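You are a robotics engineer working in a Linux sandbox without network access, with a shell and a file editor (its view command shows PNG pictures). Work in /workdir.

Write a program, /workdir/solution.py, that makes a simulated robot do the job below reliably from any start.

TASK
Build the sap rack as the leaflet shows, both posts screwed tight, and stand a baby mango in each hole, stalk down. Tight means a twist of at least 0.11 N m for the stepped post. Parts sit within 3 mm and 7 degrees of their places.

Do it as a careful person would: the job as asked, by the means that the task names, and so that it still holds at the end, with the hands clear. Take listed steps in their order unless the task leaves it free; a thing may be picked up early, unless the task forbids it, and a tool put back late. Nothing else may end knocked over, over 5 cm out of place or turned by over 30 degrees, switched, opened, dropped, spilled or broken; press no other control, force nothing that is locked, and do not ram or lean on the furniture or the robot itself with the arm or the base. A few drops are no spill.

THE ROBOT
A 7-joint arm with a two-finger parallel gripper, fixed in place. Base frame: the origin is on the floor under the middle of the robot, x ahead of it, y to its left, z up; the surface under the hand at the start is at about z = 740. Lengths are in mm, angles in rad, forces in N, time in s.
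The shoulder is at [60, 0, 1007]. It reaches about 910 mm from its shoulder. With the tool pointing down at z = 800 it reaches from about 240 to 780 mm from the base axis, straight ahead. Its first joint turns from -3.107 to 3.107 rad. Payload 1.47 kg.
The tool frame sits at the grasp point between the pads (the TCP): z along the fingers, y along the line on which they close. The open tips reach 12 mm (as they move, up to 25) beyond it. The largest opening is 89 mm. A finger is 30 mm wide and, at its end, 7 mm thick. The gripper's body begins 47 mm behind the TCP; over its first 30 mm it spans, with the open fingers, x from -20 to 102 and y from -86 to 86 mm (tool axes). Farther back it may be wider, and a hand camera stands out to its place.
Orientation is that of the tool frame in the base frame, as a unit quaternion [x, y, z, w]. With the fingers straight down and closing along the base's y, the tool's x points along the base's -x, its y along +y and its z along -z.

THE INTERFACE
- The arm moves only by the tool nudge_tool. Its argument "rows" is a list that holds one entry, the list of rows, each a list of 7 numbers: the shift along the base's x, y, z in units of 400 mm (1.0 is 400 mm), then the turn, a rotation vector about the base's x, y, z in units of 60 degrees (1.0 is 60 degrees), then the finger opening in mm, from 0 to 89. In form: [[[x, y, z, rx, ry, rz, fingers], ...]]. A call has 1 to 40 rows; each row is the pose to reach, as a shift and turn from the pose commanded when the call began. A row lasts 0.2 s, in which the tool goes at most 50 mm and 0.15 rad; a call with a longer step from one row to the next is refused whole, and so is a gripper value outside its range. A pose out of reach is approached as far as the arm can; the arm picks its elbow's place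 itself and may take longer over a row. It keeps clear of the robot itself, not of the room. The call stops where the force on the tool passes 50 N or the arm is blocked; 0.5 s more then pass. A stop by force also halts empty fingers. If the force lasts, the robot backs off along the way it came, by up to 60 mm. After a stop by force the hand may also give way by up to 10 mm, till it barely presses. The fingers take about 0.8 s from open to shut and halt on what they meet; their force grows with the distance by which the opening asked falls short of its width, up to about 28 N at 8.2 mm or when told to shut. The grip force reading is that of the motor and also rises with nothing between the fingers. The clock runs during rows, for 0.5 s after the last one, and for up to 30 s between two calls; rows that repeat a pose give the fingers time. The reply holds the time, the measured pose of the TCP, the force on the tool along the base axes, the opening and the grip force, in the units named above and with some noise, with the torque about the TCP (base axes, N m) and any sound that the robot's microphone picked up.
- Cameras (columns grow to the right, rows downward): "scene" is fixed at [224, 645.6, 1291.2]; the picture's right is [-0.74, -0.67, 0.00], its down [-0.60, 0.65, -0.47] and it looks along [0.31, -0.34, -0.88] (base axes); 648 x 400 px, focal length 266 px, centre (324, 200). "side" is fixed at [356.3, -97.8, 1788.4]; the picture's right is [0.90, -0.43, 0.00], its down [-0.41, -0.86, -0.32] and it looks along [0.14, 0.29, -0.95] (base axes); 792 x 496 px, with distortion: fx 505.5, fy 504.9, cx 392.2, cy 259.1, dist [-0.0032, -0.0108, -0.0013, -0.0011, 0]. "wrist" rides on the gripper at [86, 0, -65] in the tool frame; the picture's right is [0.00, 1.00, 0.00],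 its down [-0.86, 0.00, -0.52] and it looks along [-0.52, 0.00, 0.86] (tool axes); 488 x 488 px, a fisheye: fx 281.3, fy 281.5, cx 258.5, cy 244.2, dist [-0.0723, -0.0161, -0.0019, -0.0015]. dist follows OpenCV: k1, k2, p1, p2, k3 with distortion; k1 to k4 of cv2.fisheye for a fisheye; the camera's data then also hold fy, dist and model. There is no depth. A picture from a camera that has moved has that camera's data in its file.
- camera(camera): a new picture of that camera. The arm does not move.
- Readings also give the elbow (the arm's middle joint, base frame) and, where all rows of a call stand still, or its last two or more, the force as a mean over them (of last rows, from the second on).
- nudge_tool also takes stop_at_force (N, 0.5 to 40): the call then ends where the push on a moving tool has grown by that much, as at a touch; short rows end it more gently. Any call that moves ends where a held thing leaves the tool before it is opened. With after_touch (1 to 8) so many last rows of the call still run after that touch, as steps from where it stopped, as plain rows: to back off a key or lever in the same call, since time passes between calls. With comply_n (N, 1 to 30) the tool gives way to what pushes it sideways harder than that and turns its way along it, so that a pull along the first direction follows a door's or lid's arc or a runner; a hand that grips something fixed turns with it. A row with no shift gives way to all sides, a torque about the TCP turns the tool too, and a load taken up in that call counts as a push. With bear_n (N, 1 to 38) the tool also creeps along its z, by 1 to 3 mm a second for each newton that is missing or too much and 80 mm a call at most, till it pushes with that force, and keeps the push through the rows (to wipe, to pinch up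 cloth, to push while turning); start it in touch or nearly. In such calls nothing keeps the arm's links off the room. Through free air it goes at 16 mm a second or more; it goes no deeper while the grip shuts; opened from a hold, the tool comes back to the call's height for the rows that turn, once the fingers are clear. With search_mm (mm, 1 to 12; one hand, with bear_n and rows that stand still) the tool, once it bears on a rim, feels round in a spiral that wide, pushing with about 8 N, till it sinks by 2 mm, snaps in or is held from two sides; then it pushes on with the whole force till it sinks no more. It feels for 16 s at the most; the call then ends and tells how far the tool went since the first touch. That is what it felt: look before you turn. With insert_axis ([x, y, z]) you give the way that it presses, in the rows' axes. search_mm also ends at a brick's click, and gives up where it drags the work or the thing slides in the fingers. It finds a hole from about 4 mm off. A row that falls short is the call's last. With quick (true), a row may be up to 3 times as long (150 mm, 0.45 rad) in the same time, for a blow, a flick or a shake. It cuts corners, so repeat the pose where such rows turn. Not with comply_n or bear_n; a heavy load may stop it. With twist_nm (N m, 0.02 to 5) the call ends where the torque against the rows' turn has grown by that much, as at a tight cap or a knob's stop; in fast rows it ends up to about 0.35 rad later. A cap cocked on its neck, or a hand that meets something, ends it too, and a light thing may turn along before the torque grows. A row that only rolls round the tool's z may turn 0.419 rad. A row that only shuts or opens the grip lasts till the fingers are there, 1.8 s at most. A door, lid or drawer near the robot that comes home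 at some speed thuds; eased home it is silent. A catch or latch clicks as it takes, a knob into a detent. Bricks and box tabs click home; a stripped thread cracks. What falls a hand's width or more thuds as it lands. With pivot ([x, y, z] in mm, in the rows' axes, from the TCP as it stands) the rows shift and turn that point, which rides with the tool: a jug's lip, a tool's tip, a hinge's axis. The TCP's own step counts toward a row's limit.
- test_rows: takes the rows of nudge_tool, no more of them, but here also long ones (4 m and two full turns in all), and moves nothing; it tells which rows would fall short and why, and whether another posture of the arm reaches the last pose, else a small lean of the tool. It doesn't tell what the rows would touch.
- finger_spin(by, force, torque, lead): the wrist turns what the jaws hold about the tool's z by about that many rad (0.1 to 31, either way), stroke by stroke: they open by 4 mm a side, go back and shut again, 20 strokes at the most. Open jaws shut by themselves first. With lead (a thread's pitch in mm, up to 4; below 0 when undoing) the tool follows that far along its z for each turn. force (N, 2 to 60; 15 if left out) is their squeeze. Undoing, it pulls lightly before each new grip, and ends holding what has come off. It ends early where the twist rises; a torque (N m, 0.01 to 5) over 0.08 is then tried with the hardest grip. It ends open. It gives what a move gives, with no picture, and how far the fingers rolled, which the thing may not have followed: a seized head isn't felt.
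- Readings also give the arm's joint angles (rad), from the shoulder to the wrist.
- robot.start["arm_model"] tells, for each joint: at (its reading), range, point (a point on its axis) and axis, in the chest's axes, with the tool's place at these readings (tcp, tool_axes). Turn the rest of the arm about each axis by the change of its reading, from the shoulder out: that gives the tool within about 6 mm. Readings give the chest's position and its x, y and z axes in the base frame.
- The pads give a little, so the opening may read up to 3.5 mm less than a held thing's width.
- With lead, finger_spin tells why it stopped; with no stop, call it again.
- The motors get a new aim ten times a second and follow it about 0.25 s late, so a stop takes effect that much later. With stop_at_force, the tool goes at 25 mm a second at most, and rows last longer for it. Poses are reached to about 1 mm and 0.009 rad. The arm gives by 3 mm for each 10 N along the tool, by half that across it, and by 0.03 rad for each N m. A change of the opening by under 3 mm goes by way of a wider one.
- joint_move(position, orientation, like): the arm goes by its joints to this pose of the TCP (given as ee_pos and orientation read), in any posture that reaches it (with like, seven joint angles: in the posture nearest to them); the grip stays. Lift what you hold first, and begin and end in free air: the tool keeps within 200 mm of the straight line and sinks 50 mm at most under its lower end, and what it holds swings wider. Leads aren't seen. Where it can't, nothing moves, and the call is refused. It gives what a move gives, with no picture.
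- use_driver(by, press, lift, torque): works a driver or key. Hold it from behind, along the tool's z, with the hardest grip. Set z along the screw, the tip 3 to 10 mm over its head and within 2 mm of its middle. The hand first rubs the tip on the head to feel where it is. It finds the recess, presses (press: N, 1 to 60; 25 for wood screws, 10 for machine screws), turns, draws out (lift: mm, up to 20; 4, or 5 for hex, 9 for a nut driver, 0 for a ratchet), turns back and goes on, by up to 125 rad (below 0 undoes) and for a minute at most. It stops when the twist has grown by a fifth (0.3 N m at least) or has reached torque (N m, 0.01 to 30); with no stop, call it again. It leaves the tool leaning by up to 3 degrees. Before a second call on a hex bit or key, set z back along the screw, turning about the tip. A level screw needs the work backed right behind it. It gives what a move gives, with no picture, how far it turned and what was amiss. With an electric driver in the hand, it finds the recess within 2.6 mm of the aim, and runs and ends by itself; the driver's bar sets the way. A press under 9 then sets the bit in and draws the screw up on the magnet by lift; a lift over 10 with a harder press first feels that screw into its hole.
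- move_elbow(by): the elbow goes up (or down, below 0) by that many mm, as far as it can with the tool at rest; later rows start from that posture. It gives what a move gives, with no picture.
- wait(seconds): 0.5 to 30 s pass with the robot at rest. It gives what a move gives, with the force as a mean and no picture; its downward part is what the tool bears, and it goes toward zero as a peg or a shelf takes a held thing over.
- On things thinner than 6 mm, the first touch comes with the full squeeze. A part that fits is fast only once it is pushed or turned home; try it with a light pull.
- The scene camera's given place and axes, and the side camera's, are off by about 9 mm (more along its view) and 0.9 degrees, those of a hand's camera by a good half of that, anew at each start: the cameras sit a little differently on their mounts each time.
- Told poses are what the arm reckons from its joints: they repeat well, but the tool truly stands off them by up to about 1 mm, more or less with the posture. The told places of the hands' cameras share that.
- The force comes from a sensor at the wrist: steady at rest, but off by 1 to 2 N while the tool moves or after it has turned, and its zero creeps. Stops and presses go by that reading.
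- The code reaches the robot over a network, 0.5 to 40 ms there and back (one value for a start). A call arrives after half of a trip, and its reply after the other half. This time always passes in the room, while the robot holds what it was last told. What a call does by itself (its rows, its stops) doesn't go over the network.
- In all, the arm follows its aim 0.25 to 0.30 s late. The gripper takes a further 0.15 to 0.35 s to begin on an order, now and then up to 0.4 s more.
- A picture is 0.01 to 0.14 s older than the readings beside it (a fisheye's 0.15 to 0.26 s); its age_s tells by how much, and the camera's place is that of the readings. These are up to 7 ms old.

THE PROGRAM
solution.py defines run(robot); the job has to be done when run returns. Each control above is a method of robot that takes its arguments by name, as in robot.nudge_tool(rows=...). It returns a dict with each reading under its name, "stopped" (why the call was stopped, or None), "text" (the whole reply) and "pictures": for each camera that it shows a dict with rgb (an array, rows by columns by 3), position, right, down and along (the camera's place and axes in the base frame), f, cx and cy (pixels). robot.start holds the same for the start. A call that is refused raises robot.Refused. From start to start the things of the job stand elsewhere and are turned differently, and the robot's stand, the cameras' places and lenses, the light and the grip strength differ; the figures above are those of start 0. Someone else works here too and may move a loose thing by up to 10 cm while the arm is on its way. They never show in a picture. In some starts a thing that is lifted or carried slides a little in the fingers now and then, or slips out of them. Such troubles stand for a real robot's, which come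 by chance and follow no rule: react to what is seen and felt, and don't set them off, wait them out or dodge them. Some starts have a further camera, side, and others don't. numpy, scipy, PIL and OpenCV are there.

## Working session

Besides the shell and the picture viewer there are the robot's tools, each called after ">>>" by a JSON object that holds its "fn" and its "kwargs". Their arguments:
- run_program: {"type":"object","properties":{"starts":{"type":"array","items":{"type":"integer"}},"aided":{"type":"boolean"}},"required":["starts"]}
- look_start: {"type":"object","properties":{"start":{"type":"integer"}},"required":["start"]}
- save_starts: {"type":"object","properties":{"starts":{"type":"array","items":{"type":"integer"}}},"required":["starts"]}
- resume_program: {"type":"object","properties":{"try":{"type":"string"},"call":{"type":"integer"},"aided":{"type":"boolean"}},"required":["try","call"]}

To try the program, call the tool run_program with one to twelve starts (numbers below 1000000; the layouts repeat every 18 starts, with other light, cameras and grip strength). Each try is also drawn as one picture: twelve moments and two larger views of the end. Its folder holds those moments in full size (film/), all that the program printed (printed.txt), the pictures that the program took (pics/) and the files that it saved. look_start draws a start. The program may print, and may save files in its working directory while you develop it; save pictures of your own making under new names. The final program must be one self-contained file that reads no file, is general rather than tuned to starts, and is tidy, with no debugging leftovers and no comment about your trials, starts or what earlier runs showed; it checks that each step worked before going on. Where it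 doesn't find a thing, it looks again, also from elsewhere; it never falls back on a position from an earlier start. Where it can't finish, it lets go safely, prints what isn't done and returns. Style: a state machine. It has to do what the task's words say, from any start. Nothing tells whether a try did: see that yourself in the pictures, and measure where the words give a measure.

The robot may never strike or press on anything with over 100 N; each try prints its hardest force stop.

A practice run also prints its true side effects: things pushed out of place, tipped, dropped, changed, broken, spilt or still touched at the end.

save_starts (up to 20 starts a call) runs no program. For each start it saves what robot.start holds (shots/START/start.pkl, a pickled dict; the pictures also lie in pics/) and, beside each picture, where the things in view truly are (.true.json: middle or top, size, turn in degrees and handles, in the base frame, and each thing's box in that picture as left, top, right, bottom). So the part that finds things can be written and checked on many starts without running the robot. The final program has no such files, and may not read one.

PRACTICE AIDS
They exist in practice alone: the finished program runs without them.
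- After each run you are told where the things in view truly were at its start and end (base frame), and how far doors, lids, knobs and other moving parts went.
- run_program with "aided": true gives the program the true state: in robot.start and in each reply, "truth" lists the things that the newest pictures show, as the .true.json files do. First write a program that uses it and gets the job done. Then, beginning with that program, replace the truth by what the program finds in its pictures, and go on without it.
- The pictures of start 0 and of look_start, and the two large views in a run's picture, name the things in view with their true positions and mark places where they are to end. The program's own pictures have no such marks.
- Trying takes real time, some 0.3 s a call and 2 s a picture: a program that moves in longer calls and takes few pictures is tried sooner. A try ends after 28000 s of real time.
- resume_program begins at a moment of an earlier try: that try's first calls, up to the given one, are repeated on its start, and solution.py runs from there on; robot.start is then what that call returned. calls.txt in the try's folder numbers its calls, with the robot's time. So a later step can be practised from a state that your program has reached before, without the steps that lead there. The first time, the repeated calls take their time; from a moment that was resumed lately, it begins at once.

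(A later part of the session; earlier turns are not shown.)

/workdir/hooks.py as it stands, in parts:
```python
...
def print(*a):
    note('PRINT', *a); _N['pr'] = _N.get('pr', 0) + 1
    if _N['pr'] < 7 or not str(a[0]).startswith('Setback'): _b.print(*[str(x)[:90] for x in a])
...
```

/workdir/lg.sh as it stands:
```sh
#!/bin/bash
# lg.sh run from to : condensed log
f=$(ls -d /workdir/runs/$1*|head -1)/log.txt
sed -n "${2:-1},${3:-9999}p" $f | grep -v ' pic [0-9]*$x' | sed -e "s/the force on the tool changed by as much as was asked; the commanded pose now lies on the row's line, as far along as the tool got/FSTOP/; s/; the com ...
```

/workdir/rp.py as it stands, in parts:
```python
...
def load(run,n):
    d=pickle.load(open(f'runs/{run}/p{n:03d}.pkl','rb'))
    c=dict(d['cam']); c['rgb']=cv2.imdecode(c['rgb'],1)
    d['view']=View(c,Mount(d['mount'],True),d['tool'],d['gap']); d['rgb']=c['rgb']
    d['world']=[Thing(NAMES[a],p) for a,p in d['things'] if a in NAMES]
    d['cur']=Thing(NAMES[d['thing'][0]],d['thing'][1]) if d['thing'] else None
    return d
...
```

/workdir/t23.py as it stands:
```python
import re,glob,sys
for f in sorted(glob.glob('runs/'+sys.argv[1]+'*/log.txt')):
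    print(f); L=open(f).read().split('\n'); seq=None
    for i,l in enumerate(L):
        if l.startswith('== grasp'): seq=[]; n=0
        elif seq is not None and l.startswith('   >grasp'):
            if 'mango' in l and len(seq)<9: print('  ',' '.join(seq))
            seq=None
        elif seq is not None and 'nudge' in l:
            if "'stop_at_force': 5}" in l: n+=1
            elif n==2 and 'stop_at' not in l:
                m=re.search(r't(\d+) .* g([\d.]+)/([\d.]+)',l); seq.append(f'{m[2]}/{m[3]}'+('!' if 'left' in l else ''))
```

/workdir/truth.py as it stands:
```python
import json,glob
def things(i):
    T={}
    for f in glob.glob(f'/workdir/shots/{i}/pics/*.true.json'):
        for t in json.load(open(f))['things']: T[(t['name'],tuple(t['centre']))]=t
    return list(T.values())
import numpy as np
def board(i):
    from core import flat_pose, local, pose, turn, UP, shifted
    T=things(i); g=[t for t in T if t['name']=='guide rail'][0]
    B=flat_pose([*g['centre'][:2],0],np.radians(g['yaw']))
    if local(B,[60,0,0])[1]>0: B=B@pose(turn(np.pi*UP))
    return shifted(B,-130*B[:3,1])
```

```bash
cd /workdir && python3 t23.py 2>&1 | tail -50 | cut -c1-170; python3 t24.py | cut -c1-170
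```

```text
Traceback (most recent call last):
  File "/workdir/t23.py", line 2, in <module>
    for f in sorted(glob.glob('runs/'+sys.argv[1]+'*/log.txt')):
                                      ~~~~~~~~^^^
IndexError: list index out of range
```

```bash
cd /workdir && cat exp30.py | head -50; cat runs/022_start6/log.txt | cut -c1-170 | tail -60; python3 t23.py 020 | tail -40 | cut -c1-200; python3 t24.py 020 019 018| cut -c1-170
```

```text
def run(robot):
    import time
    def go(o, rows=1, dz=0.0):
        r = robot.nudge_tool(rows=[[[0, 0, dz / 400, 0, 0, 0, float(o)]] * rows]); return r
    def s(r, t0): return f"{r['time']-t0:.1f}s {r['finger_gap']}/{r['gripper_force']}" + ('!' if r['stopped'] else '')
    f = open('log.txt', 'w')
    for up, o in [(12, o) for o in np.linspace(49.6, 52, 30)] + [(6, o) for o in np.linspace(49.6, 52, 30)]:
        r = go(o + up, 2); out = []
        t0 = r['time']; r = go(o, 1); out.append(s(r, t0))
        r = robot.wait(seconds=0.5); out.append(s(r, t0))
        print(up, round(o, 1), ' | '.join(out), file=f, flush=True)
12 49.6 1.8s 50.7/6.7 | 2.9s 50.7/6.1
12 49.7 2.0s 48.9/21.5 | 3.0s 53.1/0.1
12 49.8 1.1s 49.5/3.5 | 2.1s 49.5/3.7
12 49.8 1.5s 50.4/2.3 | 2.5s 50.4/2.1
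12 49.9 1.3s 49.5/3.5 | 2.3s 49.5/3.5
12 50.0 1.1s 50.4/2.2 | 2.2s 50.4/2.1
12 50.1 2.0s 50.4/2.3! | 3.1s 50.4/1.6
12 50.2 2.3s 50.4/2.2! | 3.3s 50.4/1.6
12 50.3 2.1s 52.5/0.1! | 3.1s 50.4/1.3
12 50.3 1.1s 50.7/1.1 | 2.2s 50.7/0.2
12 50.4 1.3s 51.3/0.4 | 2.4s 51.3/0.3
12 50.5 1.2s 50.4/1.6 | 2.2s 50.4/1.5
12 50.6 1.2s 50.7/1.0 | 2.2s 50.7/0.5
12 50.7 1.2s 51.3/0.5 | 2.2s 51.3/0.6
12 50.8 1.2s 51.3/0.8 | 2.2s 51.3/0.3
12 50.8 1.1s 51.3/0.5 | 2.1s 51.3/0.2
12 50.9 1.1s 51.3/0.6 | 2.1s 51.3/0.5
12 51.0 1.1s 51.3/0.1 | 2.1s 51.3/0.1
12 51.1 1.1s 51.3/0.2 | 2.2s 51.3/0.0
12 51.2 1.2s 51.3/0.1 | 2.2s 51.3/0.1
12 51.3 1.4s 51.6/0.0 | 2.4s 51.6/0.1
12 51.3 1.2s 51.6/0.1 | 2.2s 51.6/0.0
12 51.4 1.2s 51.6/0.1 | 2.2s 51.6/0.0
12 51.5 1.1s 51.6/0.0 | 2.1s 51.6/0.1
12 51.6 1.1s 51.6/0.0 | 2.1s 51.6/0.0
12 51.7 1.1s 51.6/0.0 | 2.2s 51.6/0.0
12 51.8 1.4s 51.6/0.1 | 2.4s 51.6/0.1
12 51.8 1.4s 51.6/0.0 | 2.4s 51.6/0.0
12 51.9 1.4s 51.6/0.0 | 2.4s 51.6/0.0
12 52.0 1.2s 51.6/0.1 | 2.2s 51.6/0.1
6 49.6 1.6s 50.4/2.0 | 2.6s 50.1/2.3
6 49.7 2.1s 50.4/1.6! | 3.1s 50.4/0.9
6 49.8 2.6s 49.2/4.8 | 3.6s 49.2/4.7
6 49.8 2.5s 50.4/0.6! | 3.5s 50.4/0.5
6 49.9 1.8s 50.4/1.7 | 2.8s 50.4/1.3
6 50.0 1.7s 50.4/1.0 | 2.7s 50.4/1.1
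6 50.1 1.7s 50.7/0.1 | 2.7s 50.7/0.9
6 50.2 1.6s 50.7/1.2 | 2.7s 50.7/0.2
6 50.3 1.7s 50.7/0.4 | 2.7s 50.7/0.6
6 50.3 1.6s 50.7/2.6 | 2.7s 50.4/1.2
6 50.4 2.1s 50.7/1.9 | 3.1s 50.4/0.9
6 50.5 1.7s 50.7/0.7 | 2.8s 50.7/0.7
6 50.6 2.0s 50.4/0.7 | 3.0s 50.4/0.5
6 50.7 1.5s 60.0/2.1 | 2.5s 51.3/0.3
6 50.8 1.0s 51.3/0.0 | 2.0s 51.3/0.1
6 50.8 1.2s 51.3/0.0 | 2.2s 51.3/0.1
6 50.9 1.2s 51.3/0.1 | 2.2s 51.3/0.1
6 51.0 1.6s 51.3/0.1 | 2.7s 51.3/0.2
6 51.1 1.7s 51.3/0.1 | 2.7s 51.3/0.0
6 51.2 1.1s 51.3/0.2 | 2.1s 51.3/0.0
6 51.3 0.9s 51.3/0.1 | 1.9s 51.3/0.3
6 51.3 1.5s 51.3/0.1 | 2.5s 51.3/0.0
6 51.4 1.2s 51.3/0.1 | 2.2s 51.3/0.0
6 51.5 1.6s 51.3/0.0 | 2.7s 51.3/0.1
6 51.6 1.2s 51.9/0.1 | 2.2s 51.9/0.1
6 51.7 1.7s 51.9/0.1 | 2.7s 51.9/0.0
6 51.8 1.1s 51.9/0.0 | 2.1s 51.9/0.1
6 51.8 1.1s 51.9/0.1 | 2.1s 51.9/0.1
6 51.9 1.7s 52.5/0.0 | 2.7s 52.5/0.1
6 52.0 1.5s 52.8/0.0 | 2.6s 51.9/0.0
runs/020_start10/log.txt
   56.8/0.1 54.0/0.1 52.0/2.9 50.5/8.6 50.5/8.5
   52.0/0.1 48.8/0.2 46.0/0.2 44.5/3.8 43.2/9.8
   56.8/0.0 53.5/0.2 52.0/2.8 50.5/8.8 50.5/8.9
   52.0/0.0 48.8/0.0 46.0/0.1 43.2/1.1 41.5/6.3 41.2/9.4
   56.8/0.2 54.0/0.4 52.0/2.5 50.0/10.8 50.0/10.7
   56.8/0.0 54.0/0.4 52.0/2.7 50.0/10.4 50.0/10.2
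   56.8/0.0 54.0/0.3 52.0/3.2 50.5/8.9 50.5/8.8
   52.0/0.0 48.8/0.1 46.0/0.6 44.5/3.5 43.2/9.4
runs/020_start3/log.txt
   56.8/0.0 54.1/0.5 52.4/2.8 50.4/7.5 50.4/8.4
   52.0/0.0 48.8/0.1 46.0/0.0 43.2/1.5 41.6/7.9
   56.8/0.1 54.1/0.6 52.4/3.0 50.4/9.8 50.4/9.4
   52.0/0.1 48.8/0.0 46.0/0.0 43.7/1.4 42.1/5.6 40.7/10.1
   51.5/0.0 48.3/0.1 46.0/1.1 44.9/4.2 43.9/9.7
   52.0/0.1 48.8/0.0 46.0/0.1 43.7/1.8 41.6/9.6
   56.4/0.0 53.6/0.2 52.0/2.9 50.4/7.9 50.4/8.5
   52.0/0.1 48.8/0.0 46.0/0.1 43.7/2.6 42.3/8.2
   56.8/0.1 54.1/0.3 52.4/3.1 50.4/9.8 50.4/9.3
   52.0/0.0 48.8/0.1 46.0/0.2 43.9/2.8 42.8/8.4
   56.8/0.1 54.7/1.6 52.9/7.0 52.9/6.8
   56.8/0.1 54.1/0.4 52.0/3.2 50.4/8.3 50.4/8.2
   52.0/0.1 48.8/0.0 46.0/0.1 41.6/16.6 43.7/2.2! 60.5/0.0
   52.0/0.0 48.8/0.1 46.0/0.1 43.2/0.5 40.7/4.5 40.5/7.7
runs/020_start4/log.txt
runs/020_start6/log.txt
   56.7/0.1 54.0/0.3 51.6/8.9 51.3/5.1 51.3/4.4
   51.9/0.1 48.9/0.1 43.2/19.9 48.3/0.4! 59.7/0.1
   51.6/0.0 48.3/0.0 45.9/2.2 43.5/7.1
   56.7/0.0 54.3/0.0 48.3/19.1 51.3/1.9! 74.4/0.0
   56.7/0.1 54.0/0.1 46.8/14.8 51.6/0.2! 73.5/0.1
   56.4/0.1 53.7/0.1 51.6/1.0! 49.2/8.3 48.9/9.6 48.9/9.0
   51.9/0.1 48.9/0.1 45.9/0.1 43.2/0.9 41.1/5.1 39.9/12.9
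   56.7/0.1 53.7/0.1 50.7/0.2 48.3/4.1 47.1/8.7 47.1/9.3
   51.6/0.0 48.3/0.0 45.6/0.0 42.9/0.0 40.5/4.8 39.3/10.6
   80.7/0.0 78.0/0.1 74.7/0.0 80.7/2.4 68.1/0.6 84.0/0.1
020_start10 48 pitch 74 roll -3 bend   96 rise -1.8 fall 34 true-est [-1.7 -0.2 -0.7] goal-seat [ 2.1 -0.9] t 90 -> end [-7.1 -0. ] 104
020_start10 60 pitch 66 roll 3 bend   89 rise -2.7 fall 34 true-est [-0.9 -0.5 -0.6] goal-seat [ 0.7 -0.9] t 90 -> end [-5.9  0.3] 102
020_start10 72 pitch 65 roll -2 bend   86 rise -3.2 fall 35 true-est [1.2 1.2 0. ] goal-seat [ 0.7 -1. ] t 86 -> end [ 0.2 -0.3] 90
020_start10 87 pitch 74 roll -2 bend   91 rise -1.8 fall 40 true-est [-1.1  0.2 -0.3] goal-seat [ 1.1 -0.7] t 90 -> end [-6.  -0.7] 101
020_start3 49 pitch 68 roll -2 bend   92 rise -6.9 fall 34 true-est [3.1 0.  0.7] goal-seat [ 0.2 -1.6] t 92 -> end [-7.3 -0.1] 102
020_start3 61 pitch 74 roll -3 bend   90 rise -2.2 fall 35 true-est [-0.3  1.5 -1.2] goal-seat [ 1.8 -1.1] t 90 -> end [-5.3  0.7] 102
020_start3 81 pitch 66 roll 2 bend   94 rise -3.1 fall 35 true-est [-1.2  0.2  0.1] goal-seat [ 1.2 -1. ] t 91 -> end [-6.9 -1.5] 104
020_start3 93 pitch 65 roll -2 bend   84 rise -3.3 fall 36 true-est [ 0.3  1.2 -1.8] goal-seat [ 0.5 -1.3] t 89 -> end [-7.1 -0.3] 101
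020_start3 111 pitch 66 roll -2 bend   91 rise -3.6 fall 36 true-est [ 0.2  0.4 -0.8] goal-seat [ 0.8 -1.4] t 89 -> end [-7.  -0.2] 103
020_start6 48 pitch 65 roll 2 bend   88 rise -2.5 fall 34 true-est [-1.8 -0.6  0.8] goal-seat [ 0.8 -0.8] t 90 -> end [-4.3 -2. ] 97
020_start6 73 pitch 67 roll -1 bend  104 rise -6.0 fall 32 true-est [-0.3 -0.9  1.8] goal-seat [ 1.9 -0.8] t 91 -> end [-6.   0.6] 102
020_start6 85 pitch 75 roll -2 bend  109 rise -3.0 fall 40 true-est [-2.6  0.1 -0.5] goal-seat [ 1.4 -0.2] t 91 -> end [-6.4 -0.1] 104
019_start1 48 pitch 66 roll 2 bend   92 rise -3.3 fall 34 true-est [-0.7  0.5 -0.6] goal-seat [-0.2 -1.4] t 90 -> end [-7. -1.] 104
019_start1 61 pitch 51 roll -2 bend   94 rise -1.0 fall 35 true-est [-1.   0.4 -1. ] goal-seat [-0.2 -1.4] t 90 -> end [3.5 0.6] 85
019_start1 79 pitch 66 roll 2 bend   93 rise -3.1 fall 36 true-est [-1.8  0.6 -0.3] goal-seat [-0.7 -1. ] t 90 -> end [-7.2  0.1] 103
019_start1 103 pitch 67 roll -2 bend   85 rise -3.3 fall 35 true-est [-1.   0.3 -0.9] goal-seat [-0.6 -1.4] t 89 -> end [-6.5 -1.2] 104
019_start1 121 pitch 49 roll -2 bend   91 rise -1.5 fall 36 true-est [-0.6  0.1 -1.2] goal-seat [ 0.3 -1.2] t 88 -> end [ 1.6 -0.3] 86
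019_start2 73 pitch 66 roll 3 bend   92 rise -2.4 fall 35 true-est [-1.3  0.9 -0.2] goal-seat [-0.5 -1.1] t 91 -> end [-3.9  0.6] 97
019_start2 85 pitch 66 roll -2 bend   91 rise -3.2 fall 35 true-est [-0.5  1.1  0.4] goal-seat [-0.8 -0.9] t 89 -> end [-4.3  0.6] 97
019_start2 105 pitch 66 roll 2 bend   92 rise -3.0 fall 34 true-est [-0.6  0.2 -0.7] goal-seat [-0.4 -0.9] t 90 -> end [-7.1 -0.3] 103
019_start2 117 pitch 65 roll -2 bend   92 rise -2.9 fall 35 true-est [-0.7  0.8 -0.6] goal-seat [-0.8 -1.5] t 90 -> end [-7.2 -3. ] 101
019_start2 135 pitch 58 roll -2 bend   95 rise -0.7 fall 35 true-est [-0.7 -0.1 -0. ] goal-seat [-0.5 -1.5] t 90 -> end [ 0.2 -0.6] 90
```

```bash
cd /workdir && python3 t25.py 017 018 019 020; cut -c1-100 runs/021_start6/log.txt | head -50; python3 - <<'E'
import json,glob
for s in range(18):
    f=sorted(glob.glob(f'/workdir/shots/{s}/**/*scene*.true.json',recursive=True))
    d=json.load(open(f[0])); d=d if isinstance(d,list) else d.get('things',d)
    print(s,[t['size'] for t in d if 'mango' in t['name']])
E
```

```text
runs/017_start1
 side 53.3(-1.0) 53.2(-1.0) 53.2(-1.2)
 top  
runs/017_start2
 side 52.4(-1.8) 52.6(-1.7) 52.6(-1.9)
 top  
runs/019_start1
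 side 52.7(-1.6) 52.8(-1.5) 53.3(-1.0) 53.1(-1.2)
 top  45.5(+0.6) 45.9(+1.1) 44.9(+1.8) 45.1(-0.3) 47.3(+0.9) 45.4(+0.1) 45.5(+1.0) 44.8(+0.7) 45.5(+0.6) 44.9(+0.6) 46.5(-0.0) 45.7(+0.8)
runs/019_start2
 side 54.3(+0.1) 52.6(-1.6) 53.0(-1.3) 53.0(-1.2) 52.6(-2.0) 53.1(-1.3)
 top  45.3(+0.5) 44.5(+0.6) 45.4(+0.4) 42.7(-0.1) 45.2(+0.4)
runs/020_start10
 side 52.8(-1.5) 52.7(-1.5) 52.6(-1.6) 52.7(-2.0) 52.8(-1.4)
 top  45.5(+0.9) 45.4(+0.9)
runs/020_start3
 side 53.1(-1.1) 53.2(-1.0) 52.8(-1.4) 53.2(-1.1) 52.8(-1.4)
 top  43.6(+0.3) 46.0(+0.2) 44.4(-0.1) 44.6(+0.1) 44.3(+1.5) 41.9(-1.4)
runs/020_start4
 side 
 top  
runs/020_start6
 side 52.6(-1.6) 49.4(-4.4) 81.3(+6.1)
 top  46.5(+1.5) 42.4(-0.7) 41.7(-1.5)
A 1.3s 50.1/12.6 | 2.3s 50.1/12.4 | 3.3s 50.1/13.0
A 2.0s 50.1/12.4 | 3.0s 50.1/12.3 | 4.0s 50.1/12.3
A 1.6s 49.5/12.6 | 2.6s 49.5/13.5 | 3.6s 49.5/13.1
A 1.5s 50.1/12.5 | 2.5s 49.5/12.7 | 3.6s 49.5/13.1
A 2.0s 50.1/11.8 | 3.1s 50.1/11.5 | 4.1s 50.1/12.1
A 2.3s 50.1/12.9 | 3.3s 50.1/12.5 | 4.3s 50.1/13.0
A 2.0s 50.1/11.8 | 3.0s 50.1/11.8 | 4.0s 50.1/11.6
A 1.3s 50.1/12.7 | 2.3s 50.1/12.4 | 3.3s 50.1/12.2
A 2.1s 49.5/12.1 | 3.1s 49.5/11.8 | 4.1s 49.5/12.2
A 1.4s 49.5/12.7 | 2.4s 49.5/11.9 | 3.4s 49.5/12.2
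C 1.4s 51.6/3.7 | 2.4s 51.6/3.8 | 3.4s 51.6/3.1
C 2.1s 54.3/2.4! | 3.1s 51.3/3.3 | 4.1s 51.3/1.5
C 1.6s 50.4/3.2 | 2.6s 50.4/3.7 | 3.6s 50.4/3.6
C 1.1s 51.3/2.6 | 2.1s 51.3/2.0 | 3.2s 51.3/1.4
C 1.1s 51.3/2.5 | 2.1s 51.3/1.4 | 3.1s 51.3/2.3
C 1.4s 50.4/3.6 | 2.4s 50.4/3.3 | 3.4s 50.4/3.6
C 1.4s 51.3/2.0 | 2.4s 51.3/1.4 | 3.4s 51.3/2.3
C 1.1s 51.3/2.2 | 2.1s 51.3/2.1 | 3.2s 51.3/2.4
C 1.4s 50.4/3.1 | 2.4s 50.4/2.6 | 3.4s 50.4/3.6
C 1.2s 51.3/1.3 | 2.2s 51.3/2.1 | 3.2s 51.3/1.9
B 1.4s 54.0/0.0 | 1.4s 48.0/18.9 | 2.4s 51.6/2.1 | 3.4s 51.3/0.4
B 1.2s 54.3/0.0 | 2.2s 51.3/1.2 | 3.2s 51.3/1.1 | 4.2s 51.3/1.5
B 1.2s 54.0/0.1 | 1.3s 47.7/17.1 | 2.4s 51.3/1.4 | 3.4s 51.3/0.6
B 1.1s 54.0/0.1 | 1.3s 51.3/0.3 | 2.3s 51.3/0.5 | 3.3s 51.3/0.5
B 1.2s 54.3/0.1 | 1.3s 51.6/0.9 | 2.3s 51.3/0.1 | 3.3s 51.3/0.3
B 1.2s 54.3/0.1 | 1.4s 59.1/2.4 | 2.4s 50.7/1.7 | 3.4s 50.7/1.0
B 1.2s 54.0/0.1 | 1.3s 52.8/1.9 | 2.3s 50.7/1.2 | 3.3s 50.7/1.1
B 1.1s 54.0/0.0 | 1.5s 56.4/1.6 | 2.5s 50.7/0.8 | 3.5s 50.7/1.2
B 1.1s 54.0/0.1 | 1.3s 64.5/1.4 | 2.3s 50.7/1.4 | 3.3s 50.7/1.5
B 1.2s 54.0/0.0 | 1.3s 63.9/1.7 | 2.3s 50.7/1.4 | 3.3s 50.7/1.1
0 [[110.0, 54.0, 49.0], [110.0, 54.0, 49.0], [110.0, 54.0, 49.0], [110.0, 54.0, 49.0], [110.0, 54.0, 49.0]]
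1 [[110.0, 54.0, 49.0], [110.0, 54.0, 49.0], [110.0, 54.0, 49.0], [110.0, 54.0, 49.0], [110.0, 54.0, 49.0]]
2 [[110.0, 54.0, 49.0], [110.0, 54.0, 49.0], [110.0, 54.0, 49.0], [110.0, 54.0, 49.0], [110.0, 54.0, 49.0]]
3 [[110.0, 54.0, 49.0], [110.0, 54.0, 49.0], [110.0, 54.0, 49.0], [110.0, 54.0, 49.0], [110.0, 54.0, 49.0]]
4 [[110.0, 54.0, 49.0], [110.0, 54.0, 49.0], [110.0, 54.0, 49.0], [110.0, 54.0, 49.0], [110.0, 54.0, 49.0]]
5 [[110.0, 54.0, 49.0], [110.0, 54.0, 49.0], [110.0, 54.0, 49.0], [110.0, 54.0, 49.0], [110.0, 54.0, 49.0]]
6 [[110.0, 54.0, 49.0], [110.0, 54.0, 49.0], [110.0, 54.0, 49.0], [110.0, 54.0, 49.0], [110.0, 54.0, 49.0]]
7 [[110.0, 54.0, 49.0], [110.0, 54.0, 49.0], [110.0, 54.0, 49.0], [110.0, 54.0, 49.0], [110.0, 54.0, 49.0]]
8 [[110.0, 54.0, 49.0], [110.0, 54.0, 49.0], [110.0, 54.0, 49.0], [110.0, 54.0, 49.0], [110.0, 54.0, 49.0]]
9 [[110.0, 54.0, 49.0], [110.0, 54.0, 49.0], [110.0, 54.0, 49.0], [110.0, 54.0, 49.0], [110.0, 54.0, 49.0]]
10 [[110.0, 54.0, 49.0], [110.0, 54.0, 49.0], [110.0, 54.0, 49.0], [110.0, 54.0, 49.0], [110.0, 54.0, 49.0]]
11 [[110.0, 54.0, 49.0], [110.0, 54.0, 49.0], [110.0, 54.0, 49.0], [110.0, 54.0, 49.0], [110.0, 54.0, 49.0]]
12 [[110.0, 54.0, 49.0], [110.0, 54.0, 49.0], [110.0, 54.0, 49.0], [110.0, 54.0, 49.0], [110.0, 54.0, 49.0]]
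13 [[110.0, 54.0, 49.0], [110.0, 54.0, 49.0], [110.0, 54.0, 49.0], [110.0, 54.0, 49.0], [110.0, 54.0, 49.0]]
14 [[110.0, 54.0, 49.0], [110.0, 54.0, 49.0], [110.0, 54.0, 49.0], [110.0, 54.0, 49.0], [110.0, 54.0, 49.0]]
15 [[110.0, 54.0, 49.0], [110.0, 54.0, 49.0], [110.0, 54.0, 49.0], [110.0, 54.0, 49.0], [110.0, 54.0, 49.0]]
16 [[110.0, 54.0, 49.0], [110.0, 54.0, 49.0], [110.0, 54.0, 49.0], [110.0, 54.0, 49.0], [110.0, 54.0, 49.0]]
17 [[110.0, 54.0, 49.0], [110.0, 54.0, 49.0], [110.0, 54.0, 49.0], [110.0, 54.0, 49.0], [110.0, 54.0, 49.0]]
```

```bash
cd /workdir && ls runs/021_start6 | head; tail -n 112 runs/021_start6/calls.txt | cut -c1-200 | head -12;  grep -n "def run" -A22 runs/021_start6/*.py | tail -30; W=150 ./lg.sh 020_start6 | grep -n -A14 '== grasp' | grep 'g[45][0-9]\.' | head -40
```

```text
calls.txt
film
film.png
log.txt
printed.txt
solution.py
354 668.8 s wait
355 670.4 s nudge_tool
356 671.3 s nudge_tool
357 672.7 s nudge_tool
358 673.7 s wait
359 674.7 s wait
360 676.0 s nudge_tool
361 677.0 s nudge_tool
362 679.1 s nudge_tool
363 680.1 s wait
364 681.1 s wait
365 682.5 s nudge_tool
1351-    def travel(self, visit):
1352-        gap = round(self.arm.gap)
1353-        balls = hand_balls(gap) if self.hold is None else loaded_balls(self.thing.shape, self.hold, gap)
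1354-        for joints in self.planner.route(self.arm.joints, visit.joints, balls):
1355-            self.swing(joints)
1356-
1357-    def swing(self, joints, splits=3):
1358-        """Goes to a posture by the joints, in halves where the robot refuses the whole."""
1359-        try:
1360-            stopped = self.arm.swing(self.kinematics.forward(joints[None])[0][0], joints)
--
1835:def run(robot):
1836-    Job(robot).run()
1837-
1838:def run(robot):
1839-    import time
1840-    def go(o, rows=1, dz=0.0):
1841-        r = robot.nudge_tool(rows=[[[0, 0, dz / 400, 0, 0, 0, o]] * rows]); return r
1842-    def s(r, t0): return f"{r['time']-t0:.1f}s {r['finger_gap']}/{r['gripper_force']}" + ('!' if r['stopped'] else '')
1843-    print(robot.start['ee_pos'], robot.start['finger_gap'])
1844-    r = robot.test_rows(rows=[[[0, 0, 0, 0, 0, 0, 60]]]); print(list(r))
1845-    f = open('log.txt', 'w')
1846-    for kind, steps in [('A', (47.2,))] * 10 + [('C', (50.6,))] * 10 + [('B', (54.2, 50.8))] * 10:
1847-        r = go(64, 2); out = []
1848-        for o in steps:
1849-            t0 = r['time']; r = go(o, 1, 0.2 if o < 52 else 0); out.append(s(r, t0))
1850-        for _ in range(2):
1851-            r = robot.wait(seconds=0.5); out.append(s(r, t0))
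1852-        r = go(64, 2, -0.2)
1853-        print(kind, ' | '.join(out), file=f, flush=True)
55- #40 nudge_ t72 [573.4 23.4 907.6] F[-0.7 0.6 -1.5] g45.9/0.0 
56- #41 joint_ t73 [592.4 35.1 886.1] F[-1.4 -0.6 -1.9] g45.9/0.0 dq0.01 J[ 0.1 0.3 -0.1 1.9 0. 0.9 2.4] 
58- #44 nudge_ t76 [593.2 35.2 855.1] F[-0.1 0. -0.1] g45.9/0.1 sf5 
60- #47 nudge_ t81 [592.3 35.1 816.8] F[ 0. 0.1 -0.1] g45.9/0.0 sf5 
108- #85 nudge_ t211 [ 15.4 573.4 835.1] F[ 0.2 -1.4 -3.6] g45.9/0.1 
109- #86 joint_ t212 [ 15.9 573.5 925.1] F[ 0.2 -1.3 -3.6] g45.9/0.1 dq0.00 J[ 2. 0.7 -0.1 1.4 -0.9 1.6 2.3] 
110- #87 joint_ t213 [ 73. 557.4 891.5] F[-0.7 -1.2 -2.8] g45.9/0.1 dq0.02 J[ 1.7 0.5 0. 1.6 -0.5 1.3 2.3] 
111- #88 joint_ t215 [128.2 573.5 925.1] F[-1.5 -0.3 -1.6] g45.9/0.1 dq0.00 J[ 1.4 0.4 0. 1.7 -0. 1. 2.2] 
112- #89 joint_ t215 [127.8 573. 883.8] F[-1.5 -0.7 -1.8] g45.9/0.1 dq0.01 J[ 1.4 0.4 0. 1.7 -0. 1. 2.2] 
114- #92 nudge_ t218 [129.4 573.5 855.4] F[0.1 0.4 0.4] g45.9/0.1 sf5 
116- #95 nudge_ t223 [130.4 572.9 816.6] F[ 0. -0.2 -0.1] g45.9/0.1 sf5 
171- #142 nudge_ t371 [427.4 272. 771.4] F[ 0.1 -0.3 0.2] g56.1/28.1 
172- #143 nudge_ t372 [427.6 272.6 785.9] F[-0.2 0.2 -1.2] g56.1/28.1 sf4.5 
173- #144 nudge_ t375 [428.2 273.2 896.2] F[ 0. 0.1 -1. ] g56.1/27.9 
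262- #217 nudge_ t482 [205.9 494.8 777.7] F[ 0. 0.1 -0.1] g56.7/0.1 
263- #218 nudge_ t483 [205.8 494.8 777.7] F[-0.1 0.1 -0.1] g54.0/0.3 
264- #219 nudge_ t485 [205.9 494.8 777.8] F[-0.1 0. 0. ] g51.6/8.9 
265- #220 nudge_ t486 [205.9 494.8 777.9] F[ 0.1 -0. 0. ] g51.3/5.1 
266- #221 nudge_ t488 [205.7 495. 791.2] F[ 0. 0. -1.9] g51.3/4.6 sf4.5 
267- #222 nudge_ t490 [207.9 494.1 862.9] F[-0.3 -0.3 -1.6] g51.3/4.4 
304- #253 nudge_ t533 [394.5 454.5 862.8] F[-0.1 0.1 0.1] g51.9/0.1 
305- #254 nudge_ t534 [394.5 454.4 862.8] F[-0.1 0.1 -0. ] g48.9/0.1 
306- #255 nudge_ t536 [394.4 454.6 862.4] F[-0.1 0.1 0.1] g43.2/19.9 
307- #256 nudge_ t536 [394.4 454.7 862.7] F[-0.1 0.2 0. ] g48.3/0.4 stopped in row 3: the held thing left the tool 
308- #257 nudge_ t538 [394.4 454.7 862.7] F[-0.1 -0. -0.1] g59.7/0.1 
323- #266 nudge_ t549 [411.5 435.9 957.4] F[-0.2 0.9 0.8] g59.7/0.0 
324- #267 joint_ t552 [388.2 459.6 948.6] F[-0.4 0. 0.3] g59.7/0.0 dq0.02 J[ 0.9 0.3 0.1 1.8 -0.1 1. 0.3] 
326- #270 nudge_ t555 [389.3 458.4 910.6] F[-0.1 0.1 0.2] g59.7/0.2 sf5 
328- #273 nudge_ t560 [393.1 455.4 863.4] F[0.2 0.1 0. ] g59.7/0.1 sf5 
329- #274 nudge_ t562 [393.1 455.4 863.4] F[ 0.1 0.1 -0. ] g51.6/0.0 
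330- #275 nudge_ t563 [393.1 455.4 863.4] F[ 0.1 0.2 -0. ] g48.3/0.0 
331- #276 nudge_ t565 [393. 455.5 863.5] F[-0.1 0.1 0.1] g45.9/2.2 
332- #277 nudge_ t567 [392.7 455.8 863.5] F[-0.2 0.4 0. ] g43.5/7.1 
335- #278 nudge_ t569 [392.5 455.7 870. ] F[ 0.2 0.1 -1.7] g43.5/7.1 
336- #279 nudge_ t570 [400.3 461.4 870.4] F[-0.1 0.2 -1.5] g43.5/7.2 
366- #306 nudge_ t610 [680.6 54.2 777.1] F[-0.1 -0. 0. ] g56.7/0.0 
367- #307 nudge_ t612 [680.7 54.3 777.2] F[-0.1 0.1 0. ] g54.3/0.0 
368- #308 nudge_ t613 [680.7 54.5 777.5] F[-0.3 0.1 0.3] g48.3/19.1 
369- #309 nudge_ t614 [680.7 54.5 777.5] F[-0.2 0. 0.2] g51.3/1.9 stopped in row 3: the held thing left the tool 
393- #329 nudge_ t647 [226.9 618.3 777.5] F[-0.1 -0.5 -0.4] g56.7/0.1 
```

```bash
cd /workdir && for d in runs/017* runs/019* runs/020*; do echo $d $(grep -o 'g5[4-7]\.[0-9]/[23][0-9]\.[0-9]\|g5[4-7]\.[0-9]/1[5-9]\.[0-9]\|g7[6-9]\.[0-9]/[123][0-9]\.[0-9]\|g[12][0-9]\.[0-9]/[123][0-9]\.[0-9]' $d/log.txt | awk 'NR%6==1' | head -8); done; python3 t23.py 019 | cut -c1-100 | grep -v ' 4[89]\.[0-9]/0' ; python3 t23.py 017 | cut -c1-100
```

```text
runs/017_start1 g20.8/21.8 g20.8/21.6 g20.8/21.9 g56.1/21.7 g77.9/21.6 g77.9/21.8
runs/017_start2 g20.8/28.1 g20.8/27.0 g20.8/28.1 g20.8/28.0 g20.8/28.0 g56.1/27.8 g78.1/27.7 g78.1/28.1
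runs/019_start1 g20.8/22.0 g20.8/21.6 g20.8/21.8 g56.1/21.9 g77.9/21.5 g77.9/21.8
runs/019_start2 g20.8/28.0 g20.8/28.4 g20.8/27.5 g20.8/27.5 g20.5/28.2 g20.8/28.1 g56.1/28.2 g78.1/27.4
runs/020_start10 g20.8/28.3 g20.8/27.5 g20.8/28.7 g56.0/27.8 g56.0/27.8 g78.0/27.7
runs/020_start3 g20.7/26.0 g20.7/25.9 g20.7/26.3 g55.9/25.7 g55.9/26.1 g78.0/26.0
runs/020_start4 g20.8/28.2 g20.8/27.9 g20.8/28.2 g20.5/27.7 g20.5/27.9 g20.5/27.8
runs/020_start6 g20.7/27.9 g20.7/28.0 g20.7/27.9 g20.7/28.3 g20.7/28.0 g56.1/27.4 g78.0/27.9 g78.0/27.5
runs/019_start1/log.txt
   56.7/0.1 54.0/0.0 52.5/1.9 50.4/8.7 50.4/8.5
   
   56.5/0.0 53.5/0.4 52.1/2.4 50.4/9.1 50.4/8.6
   56.5/0.0 54.0/0.6 52.1/2.5 50.4/8.6 50.4/9.3
   56.7/0.1 54.0/0.1 52.5/2.9 50.4/9.2 50.4/8.4
   56.7/0.0 54.0/0.2 52.5/1.7 50.4/8.2 50.4/8.0
   56.7/0.1 54.0/0.1 52.5/2.3 50.4/9.3 50.4/8.6
runs/019_start2/log.txt
   56.7/0.3 53.9/0.3 53.3/4.0! 50.5/8.9 50.5/9.5
   56.7/0.0 53.9/0.1 51.5/4.3 50.5/9.9 50.5/10.0
   56.7/0.1 53.6/0.1 52.1/3.3 49.9/11.0 49.9/10.7
   56.7/0.0 53.9/0.1 52.1/3.5 49.9/10.8 49.9/11.0
   56.7/0.0 53.6/0.1 51.5/4.4 50.5/8.1 50.5/8.2
   56.7/0.0 53.9/0.7 52.1/3.9 50.5/9.1 50.5/8.8
runs/017_start1/log.txt
   56.7/0.0 54.0/0.3 52.5/2.9 50.4/8.9 50.4/8.6
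   56.7/0.0 54.0/0.5 52.5/2.8 50.4/8.0 50.4/8.4
   56.7/0.0 54.0/0.2 52.5/2.6 50.4/8.3 50.4/7.7
runs/017_start2/log.txt
   56.7/0.1 54.2/0.0 51.5/3.6 49.9/10.5 49.9/10.4
   56.7/0.1 53.9/0.2 51.5/4.3 49.9/5.1 49.6/5.5
   56.4/0.1 53.6/0.6 54.9/1.9! 49.3/9.1 49.3/8.9
   56.7/0.0 53.9/0.3 51.5/4.2 50.5/9.7 50.5/10.1
```

```bash
cd /workdir && cat t27.py; cat rp.py; cat t13.py
```

```text
from rp import *
import time,sys
def ev(run,rng,wn):
    last=load(run,wn); mount=last['view'].mount
    ds=[load(run,n) for n in rng]
    for d in ds: d['view'].mount=mount
    views=[d['view'] for d in ds]; W=last['world']
    truth={}
    for d in ds:
        for t in d['truth']: truth[(t['name'],)+tuple(np.round(np.array(t['centre'])/30))]=t
    tray=[t for t in W if t.shape is TRAY][0]
    chart=Chart(views,tray.at,720,3); r=length(chart.xy-[60,0])
    for shape in (MANGO,POST):
        O=[t for t in W if t.shape is not shape and t.shape is not POST]
        allowed=(r<950)&(chart.on(tray)[1]>-205)&~chart.under([t for t in O if t is not tray])
        T=[t for t in truth.values() if t['name']==shape.name]
        for k,st in enumerate(STANCES[shape]):
            TT=[np.array(t['centre']) for t in T if shape is MANGO or (t['tilt']>45)==k]
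            c=st.candidates(chart,746,allowed,len(TT)+4); out=[]
            for s,t in c:
                lk=settle(t,views,O); out.append(('*' if any(length(t.middle-x)<22 for x in TT) else '')+'%.2f/%.2f'%(s,lk))
            print(run,shape.name[-5:],k,len(TT),' '.join(out))
for a in [('020_start4',range(1,11),11),('020_start4',range(11,17),17),('020_start4',range(25,31),31),('020_start4',range(31,37),31),('020_start6',range(1,11),11),('019_start2',range(1,11),11),('020_start3',range(1,11),11)]: ev(*a)
"""replay helpers for pNNN.pkl files"""
import pickle, sys
from core import *
np.set_printoptions(precision=1, suppress=True, linewidth=200)
NAMES={s.name:s for s in (REST,GUIDE,TRAY,POST,MANGO,LEAFLET)}
def load(run,n):
    d=pickle.load(open(f'runs/{run}/p{n:03d}.pkl','rb'))
    c=dict(d['cam']); c['rgb']=cv2.imdecode(c['rgb'],1)
    d['view']=View(c,Mount(d['mount'],True),d['tool'],d['gap']); d['rgb']=c['rgb']
    d['world']=[Thing(NAMES[a],p) for a,p in d['things'] if a in NAMES]
    d['cur']=Thing(NAMES[d['thing'][0]],d['thing'][1]) if d['thing'] else None
    return d
def draw(d,things=None,z=2,others=(),crop=None,edges=False):
    im=cv2.resize(d['rgb'],None,fx=z,fy=z,interpolation=cv2.INTER_CUBIC); v=d['view']
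    for t in (d['world'] if things is None else things):
        o=visible_outline(t,v,others)
        if len(o[0]):
            for u in v.project(place(t.pose,o[0])): cv2.circle(im,tuple(int(x) for x in np.round((u+.5)*z-.5)),1,(255,0,0),-1)
    if crop is not None:
        c=((v.project(crop[0])+.5)*z).astype(int); r=crop[1]
        im=cv2.copyMakeBorder(im,r,r,r,r,cv2.BORDER_CONSTANT); c=np.clip(c,0,488*z); im=im[c[1]:c[1]+2*r,c[0]:c[0]+2*r]
    return im
def show(ims,cols=2,name='a'):
    while len(ims)%cols: ims.append(np.zeros_like(ims[0]))
    cv2.imwrite(f'v/{name}.png',np.vstack([np.hstack(ims[i:i+cols]) for i in range(0,len(ims),cols)])[...,::-1])
def truth_of(d,name,near):
    T=[t for t in d['truth'] if t['name']==name]
    return min(T,key=lambda t:length(np.array(t['centre'])-near))
def edges(d,t,z=2,reach=7,others=(),crop=None):
    im=cv2.resize(np.clip(255*(d['rgb']/255.)**0.7*(0.7+0.3*d['view'].open[...,None]),0,255).astype(np.uint8),None,fx=z,fy=z,interpolation=cv2.INTER_CUBIC); v=d['view']
    o=visible_outline(t,v,others)
    if len(o[0])>3:
        m=match_edges(t,v,o,reach); uv=v.project(m.points); n=unit(v.project(m.points+0.1*o[1]@t.pose[:3,:3].T)-uv)
        for u,k,off,s in zip(uv,n,m.offset,m.strength):
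            f=lambda p:tuple(int(x) for x in np.round((p+.5)*z-.5))
            cv2.circle(im,f(u),1,(255,0,0),-1)
            if s>0.06: cv2.circle(im,f(u+k*off),1,(0,255,255),-1)
    if crop is not None:
        c=((v.project(crop[0])+.5)*z).astype(int); r=crop[1]
        im=cv2.copyMakeBorder(im,r,r,r,r,cv2.BORDER_CONSTANT); c=np.clip(c,0,488*z); im=im[c[1]:c[1]+2*r,c[0]:c[0]+2*r]
    return im
def inhand_pics(run):
    import glob
    out=[]
    for f in sorted(glob.glob(f'runs/{run}/p*.pkl')):
        d=pickle.load(open(f,'rb'))
        if d['hold'] is not None: out.append((int(f[-7:-4]),d['thing'][0]))
    return out
from dev import *
from truth import things, board
import sys
LEAF={3:(-41,319,4),5:(50,311,5)}
for s in (22,24,28,30,32,35):
    t=[t for t in load(f'runs/010_start{s}')['truth'] if 'leaf' in t['name']][0]; B=board(s-18); l=local(B,t['centre'])
    LEAF[s-18]=(l[0],l[1],t['yaw']-np.degrees(heading(B[:3,0])))
def setup(i):
    st=pickle.load(open(f'shots/{i}/start.pkl','rb')); W=World(); P=Planner(Kinematics(st),W); B=board(i)
    T=[true_thing(t) for t in things(i) if t['name'] in('baby mango','stepped post','rest rail','guide rail')]
    for t in T:
        if t.shape is POST and t.axis[2]<.5:
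            d=turn(UP*LY)@t.axis*[1,1,0]; t.pose=flat_pose([*(t.at+51*t.axis)[:2],740],heading(d))@STANCES[POST][1].rest
    rack=Thing(TRAY,shifted(B,748*UP)); S=Site(P,rack)
    u,v,y=LEAF.get(i,(0,315,0) if i!=13 else (50,320,0))
    W.things=T+[rack,S.board,Thing(LEAFLET,B@flat_pose([u,v,740],np.radians(y))@pose(position=(0,-96.5,0))),Thing(SHIRTS,B@pose(position=(-620,230,740))),
        Thing(Slab(65,65,330),pose(position=(60,0,740))),Thing(Slab(900,150,400),B@pose(position=(0,590,740)))]
    return S,B
if __name__=='__main__':
  LY=float(sys.argv[2]) if len(sys.argv)>2 else 0
  for i in eval(sys.argv[1]):
    S,B=setup(i); q=np.array([0.3,0,0,1.9,0,1.1,0]); out=f'{i}:'; n=0
    while S.open_seats() and n<16:
        n+=1; shape=S.open_seats()[0][0]; t0=time.time()
        loose=sorted([t for t in S.world.of(shape) if t not in S.rack.riders],key=lambda t:length(t.at-S.shoulder))
        for t in loose:
            t.came_from=t.at; X=S.transfer(t,q)
            if X: break
        if not X: print('  FAIL',shape.name,[local(B,t.at).round() for t in loose]); break
        pick,hold=X.pick,X.hold
        if X.pull is not None: t.pose=shifted(t.pose,X.pull*[1,1,0]+[0,0,771-t.at[2]]); out+=f' | HAUL {pick.cost:.0f}'; continue
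        opts=[o for o in (S.placing(t,hold,pick.joints,s) for s in (True,False)) if o]; v,g=min(opts,key=lambda o:o[0].cost)
        S.world.things.remove(t); balls=np.vstack([hand_balls(round(HANDLING[shape].width)),np.c_[local(hold,shape.skin),np.zeros(len(shape.skin))]])
        try: r=S.planner.route(pick.joints,v.joints,balls); top=S.planner.kinematics.forward(np.array(r))[0][:,2,3].max()
        except Setback: r=[]; top=0
        S.world.things.append(t)
        out+=f" | {shape.name.split()[-1][0]}{np.degrees(np.arccos(-hold[2,2])):.0f} {pick.cost+v.cost:.0f}{'' if g.seat is not None else 'S'} L{len(r)} {top:.0f}"
        t.pose=g.pose; q=v.joints
        if g.seat is not None: t.pose=pose(g.pose[:3,:3],g.seat[:3,3]); S.rack.riders.append(t)
    print(out)
```

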